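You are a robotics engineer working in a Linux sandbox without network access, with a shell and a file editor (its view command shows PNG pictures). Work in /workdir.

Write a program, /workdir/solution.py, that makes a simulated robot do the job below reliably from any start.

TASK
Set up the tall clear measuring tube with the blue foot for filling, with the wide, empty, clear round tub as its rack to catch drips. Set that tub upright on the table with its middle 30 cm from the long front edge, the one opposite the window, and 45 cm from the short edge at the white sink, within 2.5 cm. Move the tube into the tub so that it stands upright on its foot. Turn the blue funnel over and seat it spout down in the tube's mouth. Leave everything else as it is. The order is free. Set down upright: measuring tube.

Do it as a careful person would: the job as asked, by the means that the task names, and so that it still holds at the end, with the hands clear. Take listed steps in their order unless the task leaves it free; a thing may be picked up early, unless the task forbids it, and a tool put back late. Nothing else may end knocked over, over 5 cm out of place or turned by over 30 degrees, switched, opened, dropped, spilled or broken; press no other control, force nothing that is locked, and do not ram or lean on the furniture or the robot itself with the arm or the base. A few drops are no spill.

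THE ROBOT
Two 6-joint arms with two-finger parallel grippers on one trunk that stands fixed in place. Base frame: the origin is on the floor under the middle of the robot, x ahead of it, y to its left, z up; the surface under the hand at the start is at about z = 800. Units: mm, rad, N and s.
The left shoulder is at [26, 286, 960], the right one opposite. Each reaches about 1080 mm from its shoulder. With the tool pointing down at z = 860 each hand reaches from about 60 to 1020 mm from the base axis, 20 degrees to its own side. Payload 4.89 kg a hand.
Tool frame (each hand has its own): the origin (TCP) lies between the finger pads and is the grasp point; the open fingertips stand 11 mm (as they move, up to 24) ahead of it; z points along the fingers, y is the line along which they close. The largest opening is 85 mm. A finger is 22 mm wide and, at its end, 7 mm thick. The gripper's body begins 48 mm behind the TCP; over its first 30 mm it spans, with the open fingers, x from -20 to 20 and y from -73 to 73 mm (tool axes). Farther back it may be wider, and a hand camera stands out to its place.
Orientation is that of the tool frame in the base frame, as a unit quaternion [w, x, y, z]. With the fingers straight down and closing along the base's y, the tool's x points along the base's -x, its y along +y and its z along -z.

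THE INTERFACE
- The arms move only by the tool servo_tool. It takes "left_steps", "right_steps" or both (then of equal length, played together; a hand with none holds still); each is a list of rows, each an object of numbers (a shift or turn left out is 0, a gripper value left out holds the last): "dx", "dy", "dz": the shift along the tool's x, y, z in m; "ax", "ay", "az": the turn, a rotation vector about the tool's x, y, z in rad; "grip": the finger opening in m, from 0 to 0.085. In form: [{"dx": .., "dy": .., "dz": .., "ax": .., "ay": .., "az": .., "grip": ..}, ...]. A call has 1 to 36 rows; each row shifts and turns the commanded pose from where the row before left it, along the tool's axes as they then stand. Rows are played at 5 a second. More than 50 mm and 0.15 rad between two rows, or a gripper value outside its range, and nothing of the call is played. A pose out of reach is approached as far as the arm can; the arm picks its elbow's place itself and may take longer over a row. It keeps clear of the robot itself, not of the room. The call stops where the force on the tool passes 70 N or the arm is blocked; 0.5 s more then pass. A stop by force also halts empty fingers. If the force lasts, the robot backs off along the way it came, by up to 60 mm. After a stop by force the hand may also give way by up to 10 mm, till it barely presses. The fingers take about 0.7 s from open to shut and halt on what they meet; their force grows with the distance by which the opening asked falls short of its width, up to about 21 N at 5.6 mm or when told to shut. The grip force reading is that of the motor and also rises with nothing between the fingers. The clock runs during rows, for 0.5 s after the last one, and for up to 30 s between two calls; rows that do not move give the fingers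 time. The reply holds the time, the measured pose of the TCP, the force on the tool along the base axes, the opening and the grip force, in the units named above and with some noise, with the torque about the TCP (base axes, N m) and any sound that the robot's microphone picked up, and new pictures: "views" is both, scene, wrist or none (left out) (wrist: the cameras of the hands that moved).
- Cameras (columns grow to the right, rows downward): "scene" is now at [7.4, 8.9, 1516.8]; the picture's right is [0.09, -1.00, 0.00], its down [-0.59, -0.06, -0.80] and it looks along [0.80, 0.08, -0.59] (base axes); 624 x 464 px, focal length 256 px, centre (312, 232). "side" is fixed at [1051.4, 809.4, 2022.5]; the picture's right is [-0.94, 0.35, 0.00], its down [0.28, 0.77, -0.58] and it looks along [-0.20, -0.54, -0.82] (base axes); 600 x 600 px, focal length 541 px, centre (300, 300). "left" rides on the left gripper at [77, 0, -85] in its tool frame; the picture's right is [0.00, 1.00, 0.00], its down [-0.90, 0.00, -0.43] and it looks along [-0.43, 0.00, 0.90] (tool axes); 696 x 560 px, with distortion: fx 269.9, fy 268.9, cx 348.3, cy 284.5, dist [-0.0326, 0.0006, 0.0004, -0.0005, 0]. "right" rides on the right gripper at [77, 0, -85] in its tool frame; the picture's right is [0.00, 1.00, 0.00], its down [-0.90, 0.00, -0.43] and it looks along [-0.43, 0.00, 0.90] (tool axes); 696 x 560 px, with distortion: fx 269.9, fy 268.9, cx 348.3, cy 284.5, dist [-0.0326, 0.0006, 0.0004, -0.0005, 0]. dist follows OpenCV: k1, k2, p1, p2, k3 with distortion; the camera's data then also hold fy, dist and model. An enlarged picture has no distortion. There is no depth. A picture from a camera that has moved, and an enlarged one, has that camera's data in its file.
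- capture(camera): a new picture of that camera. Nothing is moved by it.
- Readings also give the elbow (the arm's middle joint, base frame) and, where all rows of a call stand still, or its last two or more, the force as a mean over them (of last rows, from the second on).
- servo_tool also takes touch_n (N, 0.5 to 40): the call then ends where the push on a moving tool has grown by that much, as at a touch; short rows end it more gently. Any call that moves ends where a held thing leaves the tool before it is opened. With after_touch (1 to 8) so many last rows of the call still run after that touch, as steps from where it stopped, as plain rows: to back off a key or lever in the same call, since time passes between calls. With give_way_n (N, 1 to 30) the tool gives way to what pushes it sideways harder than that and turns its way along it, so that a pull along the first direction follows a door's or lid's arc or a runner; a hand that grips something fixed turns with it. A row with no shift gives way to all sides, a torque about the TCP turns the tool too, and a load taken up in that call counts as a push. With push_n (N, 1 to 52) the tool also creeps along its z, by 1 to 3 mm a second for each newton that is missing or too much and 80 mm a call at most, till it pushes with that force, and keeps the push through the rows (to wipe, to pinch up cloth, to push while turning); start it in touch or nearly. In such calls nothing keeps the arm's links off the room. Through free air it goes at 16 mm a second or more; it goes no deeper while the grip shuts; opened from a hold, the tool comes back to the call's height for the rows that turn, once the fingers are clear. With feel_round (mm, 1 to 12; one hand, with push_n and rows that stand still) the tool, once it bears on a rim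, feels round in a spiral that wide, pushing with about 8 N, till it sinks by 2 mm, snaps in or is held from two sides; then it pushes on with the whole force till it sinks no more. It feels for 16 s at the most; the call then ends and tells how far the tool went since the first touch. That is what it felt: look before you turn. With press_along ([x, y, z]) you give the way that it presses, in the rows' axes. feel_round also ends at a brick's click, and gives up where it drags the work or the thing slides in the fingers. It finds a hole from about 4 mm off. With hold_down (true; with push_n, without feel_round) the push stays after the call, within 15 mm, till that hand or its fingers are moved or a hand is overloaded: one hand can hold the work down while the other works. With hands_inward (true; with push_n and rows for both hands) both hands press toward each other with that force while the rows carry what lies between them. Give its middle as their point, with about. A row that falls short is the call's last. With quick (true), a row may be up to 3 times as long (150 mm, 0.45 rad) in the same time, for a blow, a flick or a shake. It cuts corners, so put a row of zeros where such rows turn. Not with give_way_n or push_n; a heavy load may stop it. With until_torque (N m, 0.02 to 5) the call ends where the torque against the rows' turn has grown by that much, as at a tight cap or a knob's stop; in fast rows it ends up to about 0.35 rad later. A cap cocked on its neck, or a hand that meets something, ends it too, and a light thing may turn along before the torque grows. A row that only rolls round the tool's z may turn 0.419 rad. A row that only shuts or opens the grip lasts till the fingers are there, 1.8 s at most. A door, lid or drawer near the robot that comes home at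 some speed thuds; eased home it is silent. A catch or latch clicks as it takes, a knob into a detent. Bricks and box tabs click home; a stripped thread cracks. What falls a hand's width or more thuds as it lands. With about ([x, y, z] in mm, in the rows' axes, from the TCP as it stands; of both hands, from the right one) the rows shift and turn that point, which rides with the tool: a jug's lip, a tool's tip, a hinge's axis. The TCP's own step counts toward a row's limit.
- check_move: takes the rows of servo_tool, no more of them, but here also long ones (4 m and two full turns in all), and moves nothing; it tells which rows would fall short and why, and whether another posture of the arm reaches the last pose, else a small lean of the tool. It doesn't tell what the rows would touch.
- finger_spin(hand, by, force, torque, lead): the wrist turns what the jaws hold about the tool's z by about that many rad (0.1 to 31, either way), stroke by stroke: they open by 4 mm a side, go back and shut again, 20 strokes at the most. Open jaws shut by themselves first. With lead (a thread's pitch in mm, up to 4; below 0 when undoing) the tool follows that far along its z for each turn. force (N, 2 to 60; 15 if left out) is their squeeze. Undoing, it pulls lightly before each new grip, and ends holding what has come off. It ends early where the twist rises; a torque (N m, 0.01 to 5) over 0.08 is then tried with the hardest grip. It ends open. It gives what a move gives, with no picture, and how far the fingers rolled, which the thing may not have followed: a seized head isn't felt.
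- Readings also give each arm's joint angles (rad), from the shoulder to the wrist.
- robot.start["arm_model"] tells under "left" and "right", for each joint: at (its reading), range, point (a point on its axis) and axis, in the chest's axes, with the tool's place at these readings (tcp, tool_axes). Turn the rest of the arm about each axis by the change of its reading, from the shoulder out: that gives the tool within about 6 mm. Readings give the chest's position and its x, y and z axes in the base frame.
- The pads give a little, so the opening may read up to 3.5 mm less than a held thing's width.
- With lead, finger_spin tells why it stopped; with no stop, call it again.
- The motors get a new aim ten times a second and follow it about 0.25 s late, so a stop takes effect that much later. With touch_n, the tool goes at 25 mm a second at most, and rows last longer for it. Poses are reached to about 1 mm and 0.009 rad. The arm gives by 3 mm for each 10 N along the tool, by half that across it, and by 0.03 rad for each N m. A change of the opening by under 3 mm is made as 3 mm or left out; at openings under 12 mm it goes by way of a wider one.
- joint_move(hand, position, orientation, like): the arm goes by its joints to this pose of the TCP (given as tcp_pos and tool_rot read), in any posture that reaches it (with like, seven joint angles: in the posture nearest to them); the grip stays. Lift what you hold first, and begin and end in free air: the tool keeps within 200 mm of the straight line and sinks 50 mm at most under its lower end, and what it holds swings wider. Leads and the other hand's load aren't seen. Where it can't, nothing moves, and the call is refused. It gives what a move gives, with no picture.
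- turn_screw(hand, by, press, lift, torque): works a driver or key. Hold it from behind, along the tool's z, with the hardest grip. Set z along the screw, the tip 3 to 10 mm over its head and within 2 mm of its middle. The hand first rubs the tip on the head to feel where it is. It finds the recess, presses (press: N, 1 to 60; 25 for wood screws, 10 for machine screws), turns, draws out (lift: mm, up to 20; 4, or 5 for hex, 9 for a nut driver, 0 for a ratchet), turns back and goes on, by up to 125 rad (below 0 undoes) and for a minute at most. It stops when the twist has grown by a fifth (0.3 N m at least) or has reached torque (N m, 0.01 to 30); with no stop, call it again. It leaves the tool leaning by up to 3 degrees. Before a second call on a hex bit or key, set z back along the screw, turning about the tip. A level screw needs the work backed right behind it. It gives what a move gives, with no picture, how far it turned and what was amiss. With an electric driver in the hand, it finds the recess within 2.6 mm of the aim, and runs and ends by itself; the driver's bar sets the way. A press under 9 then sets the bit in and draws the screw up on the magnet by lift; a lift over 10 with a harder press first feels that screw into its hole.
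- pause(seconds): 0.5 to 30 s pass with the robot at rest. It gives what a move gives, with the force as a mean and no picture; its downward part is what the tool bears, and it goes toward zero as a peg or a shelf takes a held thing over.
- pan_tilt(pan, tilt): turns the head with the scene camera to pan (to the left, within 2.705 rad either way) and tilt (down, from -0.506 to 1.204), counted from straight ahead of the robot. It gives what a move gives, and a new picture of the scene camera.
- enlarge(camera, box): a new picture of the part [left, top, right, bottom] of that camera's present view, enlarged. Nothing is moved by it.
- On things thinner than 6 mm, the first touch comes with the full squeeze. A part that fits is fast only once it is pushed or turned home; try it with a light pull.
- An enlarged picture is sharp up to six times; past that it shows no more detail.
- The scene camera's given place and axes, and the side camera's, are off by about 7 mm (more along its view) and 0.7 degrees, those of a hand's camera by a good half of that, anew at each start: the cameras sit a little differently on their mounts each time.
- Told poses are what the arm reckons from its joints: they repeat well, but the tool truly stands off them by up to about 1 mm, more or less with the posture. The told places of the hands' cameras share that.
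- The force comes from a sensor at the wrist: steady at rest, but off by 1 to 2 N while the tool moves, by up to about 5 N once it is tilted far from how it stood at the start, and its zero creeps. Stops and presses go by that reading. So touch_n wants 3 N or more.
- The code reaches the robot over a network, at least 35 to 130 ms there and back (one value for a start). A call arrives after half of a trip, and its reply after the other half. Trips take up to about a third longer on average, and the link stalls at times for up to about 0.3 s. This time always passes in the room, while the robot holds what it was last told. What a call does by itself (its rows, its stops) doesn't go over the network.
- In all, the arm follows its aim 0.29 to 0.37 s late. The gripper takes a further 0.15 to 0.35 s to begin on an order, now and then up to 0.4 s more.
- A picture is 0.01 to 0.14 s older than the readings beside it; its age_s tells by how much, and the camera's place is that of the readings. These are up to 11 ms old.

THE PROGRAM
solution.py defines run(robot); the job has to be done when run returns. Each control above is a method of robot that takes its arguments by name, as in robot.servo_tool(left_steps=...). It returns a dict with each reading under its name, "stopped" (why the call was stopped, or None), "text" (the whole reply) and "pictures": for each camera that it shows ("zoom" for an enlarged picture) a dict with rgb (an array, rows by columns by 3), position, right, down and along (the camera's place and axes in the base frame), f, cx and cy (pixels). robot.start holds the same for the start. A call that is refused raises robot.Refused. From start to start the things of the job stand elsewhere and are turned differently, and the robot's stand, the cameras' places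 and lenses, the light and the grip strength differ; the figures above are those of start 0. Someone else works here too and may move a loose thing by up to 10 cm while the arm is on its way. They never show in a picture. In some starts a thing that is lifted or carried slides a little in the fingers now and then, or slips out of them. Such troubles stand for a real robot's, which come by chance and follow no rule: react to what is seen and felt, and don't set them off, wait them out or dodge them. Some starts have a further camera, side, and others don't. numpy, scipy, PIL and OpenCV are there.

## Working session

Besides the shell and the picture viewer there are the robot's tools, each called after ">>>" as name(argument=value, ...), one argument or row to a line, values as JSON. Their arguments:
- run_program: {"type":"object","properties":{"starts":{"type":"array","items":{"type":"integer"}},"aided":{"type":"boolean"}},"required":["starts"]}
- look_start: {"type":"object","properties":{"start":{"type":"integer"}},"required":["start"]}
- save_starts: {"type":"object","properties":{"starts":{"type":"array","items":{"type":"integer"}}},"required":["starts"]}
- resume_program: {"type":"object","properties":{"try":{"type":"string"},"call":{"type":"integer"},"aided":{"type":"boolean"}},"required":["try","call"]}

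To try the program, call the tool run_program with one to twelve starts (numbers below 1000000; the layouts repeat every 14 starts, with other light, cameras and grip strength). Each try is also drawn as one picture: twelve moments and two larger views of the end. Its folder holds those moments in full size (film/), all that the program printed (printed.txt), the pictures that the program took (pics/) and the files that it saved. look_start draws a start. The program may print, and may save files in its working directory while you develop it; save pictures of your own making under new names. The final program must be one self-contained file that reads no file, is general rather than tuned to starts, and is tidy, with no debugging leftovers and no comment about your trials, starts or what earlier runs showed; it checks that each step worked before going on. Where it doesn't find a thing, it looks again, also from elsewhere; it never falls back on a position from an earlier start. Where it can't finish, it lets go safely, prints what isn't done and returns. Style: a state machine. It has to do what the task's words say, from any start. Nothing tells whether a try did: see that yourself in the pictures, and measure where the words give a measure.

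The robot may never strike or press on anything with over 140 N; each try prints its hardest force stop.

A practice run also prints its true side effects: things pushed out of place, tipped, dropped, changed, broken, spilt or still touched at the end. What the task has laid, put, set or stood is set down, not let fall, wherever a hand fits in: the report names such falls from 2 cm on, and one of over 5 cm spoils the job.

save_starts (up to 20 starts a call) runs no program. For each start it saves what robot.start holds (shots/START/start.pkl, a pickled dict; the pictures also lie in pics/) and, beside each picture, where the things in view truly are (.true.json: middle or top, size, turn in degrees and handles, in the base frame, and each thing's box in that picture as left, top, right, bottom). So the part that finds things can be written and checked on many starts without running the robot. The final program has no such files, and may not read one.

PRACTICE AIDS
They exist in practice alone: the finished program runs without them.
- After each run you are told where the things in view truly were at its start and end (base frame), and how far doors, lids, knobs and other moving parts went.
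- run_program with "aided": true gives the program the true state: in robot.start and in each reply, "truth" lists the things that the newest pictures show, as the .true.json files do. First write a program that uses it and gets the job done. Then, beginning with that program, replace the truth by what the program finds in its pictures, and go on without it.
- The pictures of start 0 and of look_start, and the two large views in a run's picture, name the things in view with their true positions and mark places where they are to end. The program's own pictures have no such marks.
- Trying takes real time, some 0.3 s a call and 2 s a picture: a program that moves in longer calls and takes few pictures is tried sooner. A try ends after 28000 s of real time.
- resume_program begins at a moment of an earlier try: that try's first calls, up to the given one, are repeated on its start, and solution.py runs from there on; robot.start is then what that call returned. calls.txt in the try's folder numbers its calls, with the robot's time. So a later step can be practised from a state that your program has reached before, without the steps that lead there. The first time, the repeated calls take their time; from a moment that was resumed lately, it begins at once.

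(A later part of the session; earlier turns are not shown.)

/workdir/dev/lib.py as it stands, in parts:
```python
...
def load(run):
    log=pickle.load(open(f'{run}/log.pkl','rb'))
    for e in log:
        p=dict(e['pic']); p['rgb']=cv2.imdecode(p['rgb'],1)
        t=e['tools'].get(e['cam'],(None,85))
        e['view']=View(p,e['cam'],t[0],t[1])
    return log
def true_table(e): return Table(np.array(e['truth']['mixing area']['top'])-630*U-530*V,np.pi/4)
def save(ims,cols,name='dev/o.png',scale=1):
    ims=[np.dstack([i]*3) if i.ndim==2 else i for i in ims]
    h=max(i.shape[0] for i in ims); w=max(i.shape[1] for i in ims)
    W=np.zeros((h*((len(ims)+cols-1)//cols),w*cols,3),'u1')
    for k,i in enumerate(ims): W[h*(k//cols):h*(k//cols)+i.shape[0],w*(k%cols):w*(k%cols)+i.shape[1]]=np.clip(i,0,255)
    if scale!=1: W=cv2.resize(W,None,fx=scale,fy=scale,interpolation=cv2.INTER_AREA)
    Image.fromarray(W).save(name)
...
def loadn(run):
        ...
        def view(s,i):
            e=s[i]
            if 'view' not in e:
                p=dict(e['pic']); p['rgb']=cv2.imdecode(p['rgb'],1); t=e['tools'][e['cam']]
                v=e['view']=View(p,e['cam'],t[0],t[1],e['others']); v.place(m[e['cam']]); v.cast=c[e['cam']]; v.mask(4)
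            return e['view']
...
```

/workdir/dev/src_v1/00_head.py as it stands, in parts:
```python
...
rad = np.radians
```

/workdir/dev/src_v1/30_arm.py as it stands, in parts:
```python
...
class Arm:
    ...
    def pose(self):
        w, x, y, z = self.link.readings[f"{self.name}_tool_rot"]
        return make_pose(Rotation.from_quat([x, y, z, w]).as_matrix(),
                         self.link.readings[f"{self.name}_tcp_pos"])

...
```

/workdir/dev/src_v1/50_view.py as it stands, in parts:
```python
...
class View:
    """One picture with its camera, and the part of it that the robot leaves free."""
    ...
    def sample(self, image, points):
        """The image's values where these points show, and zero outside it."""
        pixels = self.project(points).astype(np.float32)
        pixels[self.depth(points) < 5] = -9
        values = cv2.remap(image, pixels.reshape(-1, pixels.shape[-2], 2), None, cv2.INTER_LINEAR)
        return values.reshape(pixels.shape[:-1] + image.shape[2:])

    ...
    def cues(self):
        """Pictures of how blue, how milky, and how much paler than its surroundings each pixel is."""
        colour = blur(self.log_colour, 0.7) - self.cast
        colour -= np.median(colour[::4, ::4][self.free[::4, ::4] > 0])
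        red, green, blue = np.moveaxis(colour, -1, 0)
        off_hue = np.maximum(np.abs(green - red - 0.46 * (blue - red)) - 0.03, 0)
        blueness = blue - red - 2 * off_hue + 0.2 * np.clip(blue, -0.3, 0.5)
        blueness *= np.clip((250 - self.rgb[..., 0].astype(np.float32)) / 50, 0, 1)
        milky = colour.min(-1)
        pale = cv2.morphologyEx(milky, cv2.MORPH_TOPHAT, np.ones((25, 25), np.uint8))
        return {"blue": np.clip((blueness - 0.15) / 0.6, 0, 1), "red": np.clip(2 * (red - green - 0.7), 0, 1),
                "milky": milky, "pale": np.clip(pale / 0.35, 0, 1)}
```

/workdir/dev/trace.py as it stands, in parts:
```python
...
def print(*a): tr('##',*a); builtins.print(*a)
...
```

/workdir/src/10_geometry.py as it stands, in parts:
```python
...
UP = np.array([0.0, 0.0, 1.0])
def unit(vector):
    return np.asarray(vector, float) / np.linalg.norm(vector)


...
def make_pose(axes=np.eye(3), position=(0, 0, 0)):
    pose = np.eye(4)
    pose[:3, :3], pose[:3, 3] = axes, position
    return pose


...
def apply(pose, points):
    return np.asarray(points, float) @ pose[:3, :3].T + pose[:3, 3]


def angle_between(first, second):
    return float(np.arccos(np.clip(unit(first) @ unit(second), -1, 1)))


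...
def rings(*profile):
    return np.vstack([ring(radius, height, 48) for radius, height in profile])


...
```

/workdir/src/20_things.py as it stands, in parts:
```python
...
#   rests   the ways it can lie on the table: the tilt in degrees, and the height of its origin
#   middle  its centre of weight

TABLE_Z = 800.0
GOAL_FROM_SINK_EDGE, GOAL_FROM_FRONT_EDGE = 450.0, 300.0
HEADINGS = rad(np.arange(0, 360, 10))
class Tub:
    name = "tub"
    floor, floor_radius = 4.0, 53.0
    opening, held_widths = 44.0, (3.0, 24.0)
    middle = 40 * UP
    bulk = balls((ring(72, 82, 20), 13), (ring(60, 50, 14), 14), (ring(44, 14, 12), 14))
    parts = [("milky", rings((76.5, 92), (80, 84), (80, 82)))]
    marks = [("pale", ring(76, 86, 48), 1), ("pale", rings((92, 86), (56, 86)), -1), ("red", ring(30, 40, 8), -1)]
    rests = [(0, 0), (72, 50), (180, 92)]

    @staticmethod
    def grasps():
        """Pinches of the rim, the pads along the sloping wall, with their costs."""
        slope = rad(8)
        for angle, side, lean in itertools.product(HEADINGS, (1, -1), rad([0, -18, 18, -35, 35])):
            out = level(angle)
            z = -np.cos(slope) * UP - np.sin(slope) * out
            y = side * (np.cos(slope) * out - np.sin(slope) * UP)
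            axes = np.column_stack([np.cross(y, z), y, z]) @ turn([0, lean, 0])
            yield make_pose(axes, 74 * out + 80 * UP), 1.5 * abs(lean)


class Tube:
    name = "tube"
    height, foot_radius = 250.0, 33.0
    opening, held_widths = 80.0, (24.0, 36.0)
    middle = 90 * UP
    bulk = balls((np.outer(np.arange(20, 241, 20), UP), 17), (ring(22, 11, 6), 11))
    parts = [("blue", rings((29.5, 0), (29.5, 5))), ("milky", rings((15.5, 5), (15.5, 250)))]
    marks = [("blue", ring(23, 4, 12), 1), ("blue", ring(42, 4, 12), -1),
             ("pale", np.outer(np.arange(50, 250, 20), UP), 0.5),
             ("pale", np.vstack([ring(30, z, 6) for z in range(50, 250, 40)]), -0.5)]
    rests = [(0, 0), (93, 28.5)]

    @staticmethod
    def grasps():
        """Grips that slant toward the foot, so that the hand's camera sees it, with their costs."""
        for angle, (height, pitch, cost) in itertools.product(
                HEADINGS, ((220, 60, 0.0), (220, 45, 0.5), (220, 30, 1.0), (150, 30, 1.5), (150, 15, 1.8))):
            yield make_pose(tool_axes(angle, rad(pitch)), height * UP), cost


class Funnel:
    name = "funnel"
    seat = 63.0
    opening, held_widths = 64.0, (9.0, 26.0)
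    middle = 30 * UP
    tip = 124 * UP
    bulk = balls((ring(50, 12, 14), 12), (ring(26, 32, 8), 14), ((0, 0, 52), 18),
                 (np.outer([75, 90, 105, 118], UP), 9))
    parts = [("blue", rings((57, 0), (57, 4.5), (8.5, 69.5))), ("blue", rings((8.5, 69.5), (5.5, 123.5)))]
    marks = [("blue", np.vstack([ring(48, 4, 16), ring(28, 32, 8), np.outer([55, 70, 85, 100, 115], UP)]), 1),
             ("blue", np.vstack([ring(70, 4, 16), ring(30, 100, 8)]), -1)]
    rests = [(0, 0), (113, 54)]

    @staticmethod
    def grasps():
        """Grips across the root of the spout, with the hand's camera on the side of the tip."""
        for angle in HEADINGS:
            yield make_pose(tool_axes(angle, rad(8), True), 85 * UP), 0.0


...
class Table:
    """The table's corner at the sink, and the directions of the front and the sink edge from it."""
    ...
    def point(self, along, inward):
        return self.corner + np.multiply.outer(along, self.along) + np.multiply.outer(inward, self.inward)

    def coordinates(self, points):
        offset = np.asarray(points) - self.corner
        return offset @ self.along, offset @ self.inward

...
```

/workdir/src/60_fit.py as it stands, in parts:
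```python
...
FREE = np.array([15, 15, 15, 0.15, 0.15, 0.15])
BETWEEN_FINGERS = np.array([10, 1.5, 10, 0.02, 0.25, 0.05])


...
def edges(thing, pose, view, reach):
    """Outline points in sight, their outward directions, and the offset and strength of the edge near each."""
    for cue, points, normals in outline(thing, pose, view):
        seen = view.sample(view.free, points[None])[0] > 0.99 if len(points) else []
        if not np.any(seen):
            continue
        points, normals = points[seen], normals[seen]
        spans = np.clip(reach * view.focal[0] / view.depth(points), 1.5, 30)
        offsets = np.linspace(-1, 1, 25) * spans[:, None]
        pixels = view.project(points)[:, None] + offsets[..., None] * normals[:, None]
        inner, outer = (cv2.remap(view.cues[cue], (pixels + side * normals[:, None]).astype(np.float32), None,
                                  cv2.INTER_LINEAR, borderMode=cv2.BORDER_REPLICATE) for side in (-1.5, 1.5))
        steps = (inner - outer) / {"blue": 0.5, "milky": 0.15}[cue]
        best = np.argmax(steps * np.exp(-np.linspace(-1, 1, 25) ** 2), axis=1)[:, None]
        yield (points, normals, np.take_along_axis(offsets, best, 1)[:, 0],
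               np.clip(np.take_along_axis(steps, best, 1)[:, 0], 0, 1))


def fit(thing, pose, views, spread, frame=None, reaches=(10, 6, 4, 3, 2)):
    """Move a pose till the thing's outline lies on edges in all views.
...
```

```bash
cd /workdir && cat > dev/t21.py <<'E'
exec(open('dev/lib.py').read())
import json
D={}
for n in range(14):
    th={}
    for f in glob.glob(f'shots/{n}/pics/*.true.json'):
        for t in json.load(open(f))['things']: th[t['name']]=t
    T=Table(np.array(th['mixing area']['top'])-630*U-530*V,np.pi/4)
    for k,t in th.items():
        c=t.get('centre') or t.get('top') or t.get('middle')
        D.setdefault(k,[]).append((*T.coordinates(np.array(c,float)),c[2],*(t.get('size') or [0,0,0])[:3]))
for k,v in D.items():
    try: v=np.array(v,float)
    except: continue
    if -100<v[:,0].mean()<1500 and -50<v[:,1].mean()<800 and v[:,2].mean()>790: print(f'{k:28s}',len(v),'along',v[:,0].min().round(),v[:,0].max().round(),'inward',v[:,1].min().round(),v[:,1].max().round(),'z',v[:,2].mean().round(),'size',v[0,3:])
E
python3 dev/t21.py
```

```text
clean dye tub                14 along 535.0 944.0 inward 50.0 267.0 z 846.0 size [147. 147.  92.]
mixing area                  14 along 630.0 630.0 inward 530.0 530.0 z 800.0 size [1120.  520.]
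measuring cylinder           14 along 116.0 372.0 inward 66.0 246.0 z 925.0 size [ 66.  57. 250.]
funnel                       14 along 433.0 644.0 inward 57.0 151.0 z 862.0 size [135. 115. 125.]
```

```bash
cd /workdir && cat > dev/t22.py <<'E'
exec(open('dev/lib.py').read())
ims=[]
for n in [0,5,10,11]:
    log=loadn(f'runs/012_start{n}'); T=true_table(log[0])
    g=T.point(*np.meshgrid(np.arange(1300,-50,-1.5),np.arange(700,-50,-1.5)))
    best=np.zeros(g.shape[:2]); im=np.zeros(g.shape,'u1')
    for i in range(8):
        v=log.view(i); d=g-v.position; w=v.sample(v.free,g)*(-d[...,2]/np.linalg.norm(d,axis=-1))
        c=v.sample(v.rgb,g); im[w>best]=c[w>best]; best=np.maximum(best,w)
    for a in range(0,1300,100): cv2.line(im,(int((1300-a)/1.5),0),(int((1300-a)/1.5),500),(255,255,0) if a%500==0 else (90,90,90),1)
    for a in range(0,700,100): cv2.line(im,(0,int((700-a)/1.5)),(900,int((700-a)/1.5)),(255,255,0) if a%500==0 else (90,90,90),1)
    ims.append(im)
save(ims,2)
E
python3 dev/t22.py
```

```text
(no output)
```

View /workdir/dev/o.png

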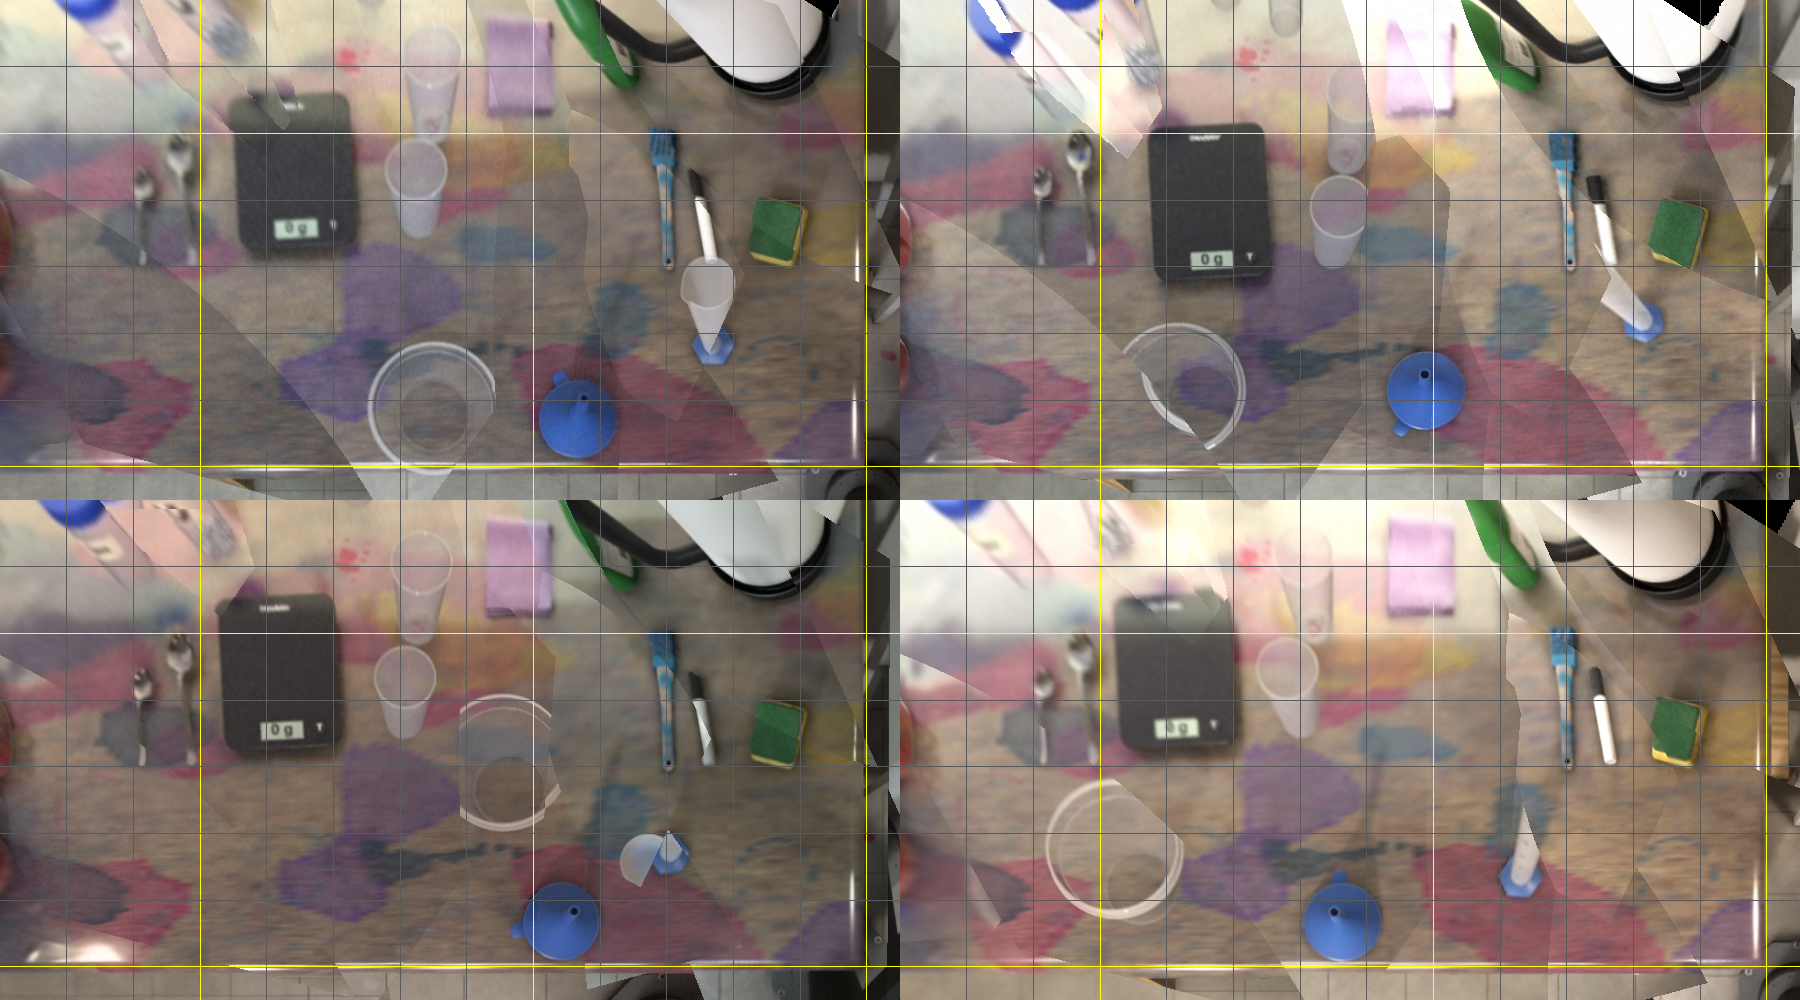

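```bash
cd /workdir && cat > dev/t23.py <<'E'
exec(open('dev/lib.py').read())
import functools
MIX=float(sys.argv[1])
_c=View.cues.func
def cues(s):
    c=_c(s); c['bluemark']=c['blue']; c['blue']=c['blue']-MIX*np.clip(c['milky'],-1.5,0.6)*1.0; return c
View.cues=functools.cached_property(cues); View.cues.__set_name__(View,'cues')
res={}
for n in [0,2,3,4,5,6,7,8,9,10,11,12]:
    log=loadn(f'runs/012_start{n}')
    for th in (Tube,Funnel):
        g=[i for i,e in enumerate(log) if e['tag']=='grip_'+th.name]
        if not g: continue
        g=g[0]; ih=log[g]['in_hand']; key={Tube:0*UP,Funnel:Funnel.tip}[th]; far={Tube:250*UP,Funnel:0*UP}[th]
        for name,ix in (('lift',[g]),('hover',[g+1,g+2]),('near',[g+3,g+4]),('nearown',[g+4])):
            tool=log[ix[-1]]['tools'][log[g]['holder']][0]; nom=tool@ih
            z=nom[:3,2]; x=unit(np.cross(tool[:3,1],z)); frame=make_pose(np.column_stack([x,np.cross(z,x),z]),tool[:3,3])
            f=fit(th,nom,[log.view(i) for i in ix],np.array([float(sys.argv[2]),1.5,10,.02,.25,.05]),frame)
            d=(apply(f.pose,key)-apply(nom,key))@frame[:3,:3]
            res.setdefault((th.name,name),[]).append([*d,np.degrees(angle_between(f.pose[:3,2],z)),f.quality*100])
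for k,v in res.items():
    v=np.array(v); print(k,'q',v[:,4].min().round(),v[:,4].mean().round(),'dx',v[:,0].round().astype(int),'dy',np.abs(v[:,1]).max().round(1),'dz',v[:,2].round().astype(int),'tilt',v[:,3].round().astype(int))
E
for a in "0 10" "0 2" "0.4 2"; do echo "== $a"; python3 dev/t23.py $a; done
```

```text
== 0 10
('tube', 'lift') q 79.0 84.0 dx [2 1 2 0 1 1 1 0 1 0 0] dy 1.2 dz [-5  0 -5 -1 -3 -2 -2 -1  0 -1 -1] tilt [1 0 2 0 1 1 1 0 0 1 0]
('tube', 'hover') q 62.0 70.0 dx [ 1  0  0  1  1  0 -1 -1  0  0  0] dy 1.4 dz [-2  0 -2 -2 -1 -1 -1  1  0 -1  0] tilt [0 0 0 1 1 0 1 2 0 0 1]
('tube', 'near') q 71.0 78.0 dx [ 0 -2 -1  0  1 -1 -2 -1 -1  1  0] dy 1.3 dz [ 1  6  1  2 -1  1  3  3  4  1  2] tilt [0 1 2 0 0 0 1 0 2 0 2]
('tube', 'nearown') q 72.0 83.0 dx [ 1  0  0  0  0 -1 -1  0 -1  1  0] dy 1.3 dz [-2  2 -1  1 -1  1  2  1  3  0  0] tilt [0 0 0 0 0 0 1 0 1 0 0]
('funnel', 'lift') q 99.0 100.0 dx [ 2  3  2  0  1  1  3  2  1  2 -3] dy 2.4 dz [ 0  2  1  0  1  2  3  1  2  2 -1] tilt [0 1 1 0 0 1 2 1 1 1 2]
('funnel', 'hover') q 80.0 85.0 dx [ 0  1 -3 -4 -2 -1  1 -1 -1 -2  0] dy 1.4 dz [-1  1 -1 -2  1  1  3  2  2  1 -1] tilt [1 1 0 1 1 0 1 1 1 1 3]
('funnel', 'near') q 78.0 83.0 dx [ 0  3 -3 -5  0  0  1  5  0  2  0] dy 1.5 dz [-1  1  0 -2  0  1  3  0  2  0 -1] tilt [1 0 0 1 2 0 1 3 0 1 3]
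('funnel', 'nearown') q 66.0 81.0 dx [-3 -2  3 -3  0 -5  0  2 -3  2 -2] dy 1.3 dz [-2 -2 -3 -1 -3 -2  2 -3  0 -4 -2] tilt [1 2 1 0 1 3 1 1 2 1 0]
== 0 2
('tube', 'lift') q 79.0 84.0 dx [2 1 2 0 1 1 0 0 1 0 0] dy 1.2 dz [-4 -1 -4 -1 -3 -2 -1 -1  0  0 -1] tilt [1 0 1 0 0 0 0 0 0 0 0]
('tube', 'hover') q 60.0 68.0 dx [ 1  0  0  1  1  0 -1 -1  0  0  0] dy 1.4 dz [-2  0 -2 -2 -1 -1  0  1  0 -1  0] tilt [0 0 0 0 0 0 0 0 0 0 0]
('tube', 'near') q 68.0 77.0 dx [ 0 -1 -1  0  1 -1 -2 -1 -1  1  0] dy 1.3 dz [ 1  5  1  2 -2  1  3  4  4  0  1] tilt [0 0 0 0 0 0 1 0 0 0 0]
('tube', 'nearown') q 73.0 83.0 dx [ 1  0  0  0  1 -1 -1  0 -1  1  0] dy 1.3 dz [-2  2 -1  1 -2  1  2  1  2  0  0] tilt [0 0 0 0 0 0 0 0 0 0 0]
('funnel', 'lift') q 100.0 100.0 dx [ 2  3  1  0  1  1  3  2  1  1 -2] dy 2.4 dz [0 2 1 0 1 2 3 1 2 1 0] tilt [3 4 2 1 1 2 3 3 2 2 3]
('funnel', 'hover') q 80.0 85.0 dx [ 0  1 -2 -3 -2 -1  1 -1 -1 -2  1] dy 1.4 dz [-1  1 -1 -2  1  1  3  2  2  1 -1] tilt [1 1 0 0 1 0 1 1 1 0 3]
('funnel', 'near') q 78.0 82.0 dx [ 0  2 -2 -4  0  0  0  2  0  1  0] dy 1.5 dz [ 0  1  0 -2  0  1  2  0  2  0 -1] tilt [1 1 0 0 2 0 1 2 0 1 3]
('funnel', 'nearown') q 70.0 81.0 dx [-2 -1  2 -2  0 -3  0  2 -3  0 -1] dy 1.5 dz [-2 -2 -4  0 -3  0  2 -4  0 -5 -1] tilt [3 2 2 3 0 4 0 2 4 0 2]
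== 0.4 2
('tube', 'lift') q 79.0 83.0 dx [2 1 1 0 1 0 0 0 0 0 0] dy 1.1 dz [-4  0 -3  0 -2 -2 -1 -1  0  0 -1] tilt [0 0 0 0 0 0 0 0 0 0 0]
('tube', 'hover') q 60.0 69.0 dx [ 1  0  0  1  0  0 -1 -1  0  0  0] dy 1.3 dz [-2  0 -2 -2 -1 -2  0  1  0 -1  0] tilt [0 0 0 0 0 0 0 1 0 0 0]
('tube', 'near') q 68.0 76.0 dx [ 0 -2 -1  0  1 -1 -2 -1 -1  1  0] dy 1.2 dz [ 1  6  1  2 -1  1  3  4  4  1  2] tilt [0 0 0 0 0 0 1 0 0 0 0]
('tube', 'nearown') q 71.0 82.0 dx [ 0  0  0  0  0 -1 -1  0 -1  1  0] dy 1.2 dz [-2  2 -1  1 -2  1  2  1  2  0  0] tilt [0 0 0 0 0 0 0 0 0 0 0]
('funnel', 'lift') q 100.0 100.0 dx [ 2  3  2  0  1  1  3  2  1  1 -1] dy 2.4 dz [0 2 1 0 1 2 3 1 2 1 0] tilt [3 4 2 0 1 2 4 3 2 2 1]
('funnel', 'hover') q 93.0 96.0 dx [-1  1 -3 -3 -2 -1  0 -1 -1 -2  0] dy 1.5 dz [-1  1 -1 -2  1  1  2  2  2  1 -1] tilt [1 1 0 1 1 0 1 1 1 1 3]
('funnel', 'near') q 90.0 94.0 dx [ 0  2 -3 -4  0  0  0  2  0  1  0] dy 1.5 dz [ 0  1  0 -2  1  1  2  1  2  0 -1] tilt [1 1 0 1 2 0 1 2 0 1 3]
('funnel', 'nearown') q 82.0 91.0 dx [0 2 0 0 3 1 2 3 0 0 0] dy 1.6 dz [ 0  0  1  1 -2  2  4 -3  2 -1  0] tilt [0 2 1 0 4 1 3 4 0 0 1]
```

```bash
cd /workdir && cp -r src dev/src_v2 && python3 - <<'E'
import re
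def sub(f,a,b,n=1):
    s=open(f).read(); assert s.count(a)>=1,(f,a); open(f,'w').write(s.replace(a,b) if n==0 else s.replace(a,b,n))
# things
f='src/20_things.py'
sub(f,'''#   middle  its centre of weight
''','''#   middle  its centre of weight
#   lead    the point that goes first when it is put in its place
#   sag     how far it may tip about the line along the finger pads
''')
sub(f,"    middle = 40 * UP\n","    middle, lead, sag = 40 * UP, 0 * UP, 0.15\n")
sub(f,"    middle = 90 * UP\n","    middle, lead, sag = 90 * UP, 0 * UP, 0.02\n")
sub(f,"    middle = 30 * UP\n    tip = 124 * UP\n","    middle, lead, sag = 30 * UP, 124 * UP, 0.02\n")
sub(f,'''        """Pinches of the rim, the pads along the sloping wall, with their costs."""''','''        """Pinches of the rim along the sloping wall, with their costs. A leaning hand reaches farther but holds worse."""''')
sub(f,"rad([0, -18, 18, -35, 35])","rad([0, -20, 20, -35, 35, -48, 48])")
sub(f,"yield make_pose(axes, 74 * out + 80 * UP), 1.5 * abs(lean)","yield make_pose(axes, 74 * out + (85 if lean else 80) * UP), 3 * bool(lean) + abs(lean)")
sub(f,'parts = [("blue", rings((29.5, 0), (29.5, 5)))','parts = [("deep blue", rings((29.5, 0), (29.5, 5)))')
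sub(f,'parts = [("blue", rings((57, 0), (57, 4.5), (8.5, 69.5))), ("blue", rings((8.5, 69.5), (5.5, 123.5)))]','parts = [("deep blue", rings((57, 0), (57, 4.5), (8.5, 69.5))), ("deep blue", rings((8.5, 69.5), (5.5, 123.5)))]')
f='src/50_view.py'
sub(f,'''        return {"blue": np.clip((blueness - 0.15) / 0.6, 0, 1), "red": np.clip(2 * (red - green - 0.7), 0, 1),
                "milky": milky, "pale": np.clip(pale / 0.35, 0, 1)}''','''        blueness = np.clip((blueness - 0.15) / 0.6, 0, 1)
        return {"blue": blueness, "deep blue": blueness - 0.4 * np.clip(milky, -1.5, 0.6),
                "red": np.clip(2 * (red - green - 0.7), 0, 1), "milky": milky, "pale": np.clip(pale / 0.35, 0, 1)}''')
f='src/60_fit.py'
sub(f,'{"blue": 0.5, "milky": 0.15}','{"deep blue": 0.5, "milky": 0.15}')
sub(f,"BETWEEN_FINGERS = np.array([10, 1.5, 10, 0.02, 0.25, 0.05])\n","")
E
cat dev/t16.py; cat dev/t13.py
```

```text
exec(open('dev/lib.py').read())
for r in RUNS:
    log=loadc(r); es=[e for e in log if e['tag'] in ('survey','start') and e['cam']!='scene']; vs=[e['view'] for e in es]; T=true_table(es[0])
    S=Search(vs,T); out=r[-8:]; t=time.time()
    for th in (Tub,Tube,Funnel,Cup):
        out+=' | '
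        for p in S.likely(th,0,0,2 if th is not Cup else 4):
            f=fit(th,p,vs,ON_TABLE); out+=' %d/%d'%(f.quality*100,100*likeness(th,f.pose,vs))
            if th is Cup: out+='@%d,%d'%T.coordinates(f.pose[:3,3])
    print(out)
exec(open('dev/lib.py').read())
rng=np.random.default_rng(0)
res={}
for r in RUNS:
    log=loadc(r)
    for th in (Tub,Tube,Funnel):
        for tags in (('survey',),('pre_'+th.name,),('mid_'+th.name,),('at_'+th.name,)):
            es=[e for e in log if e['tag'] in tags]
            if not es: continue
            if tags[0]!='survey': es=es[-1:]
            c,_=true_base(es[-1],th); c[2]=800
            t=time.time(); f=fit(th,axis_pose(c+level(rng.uniform(0,7))*5),[e['view'] for e in es],ON_TABLE)
            res.setdefault((th.name,tags[0]),[]).append([*(f.pose[:2,3]-c[:2]),f.quality*100,f.seen,time.time()-t])
for k,v in res.items():
    v=np.array(v); print(k,'\n  err',np.linalg.norm(v[:,:2],axis=1),'\n  q',v[:,2].round().astype(int),'seen',v[:,3].min(),'t',v[:,4].mean().round(2))
```

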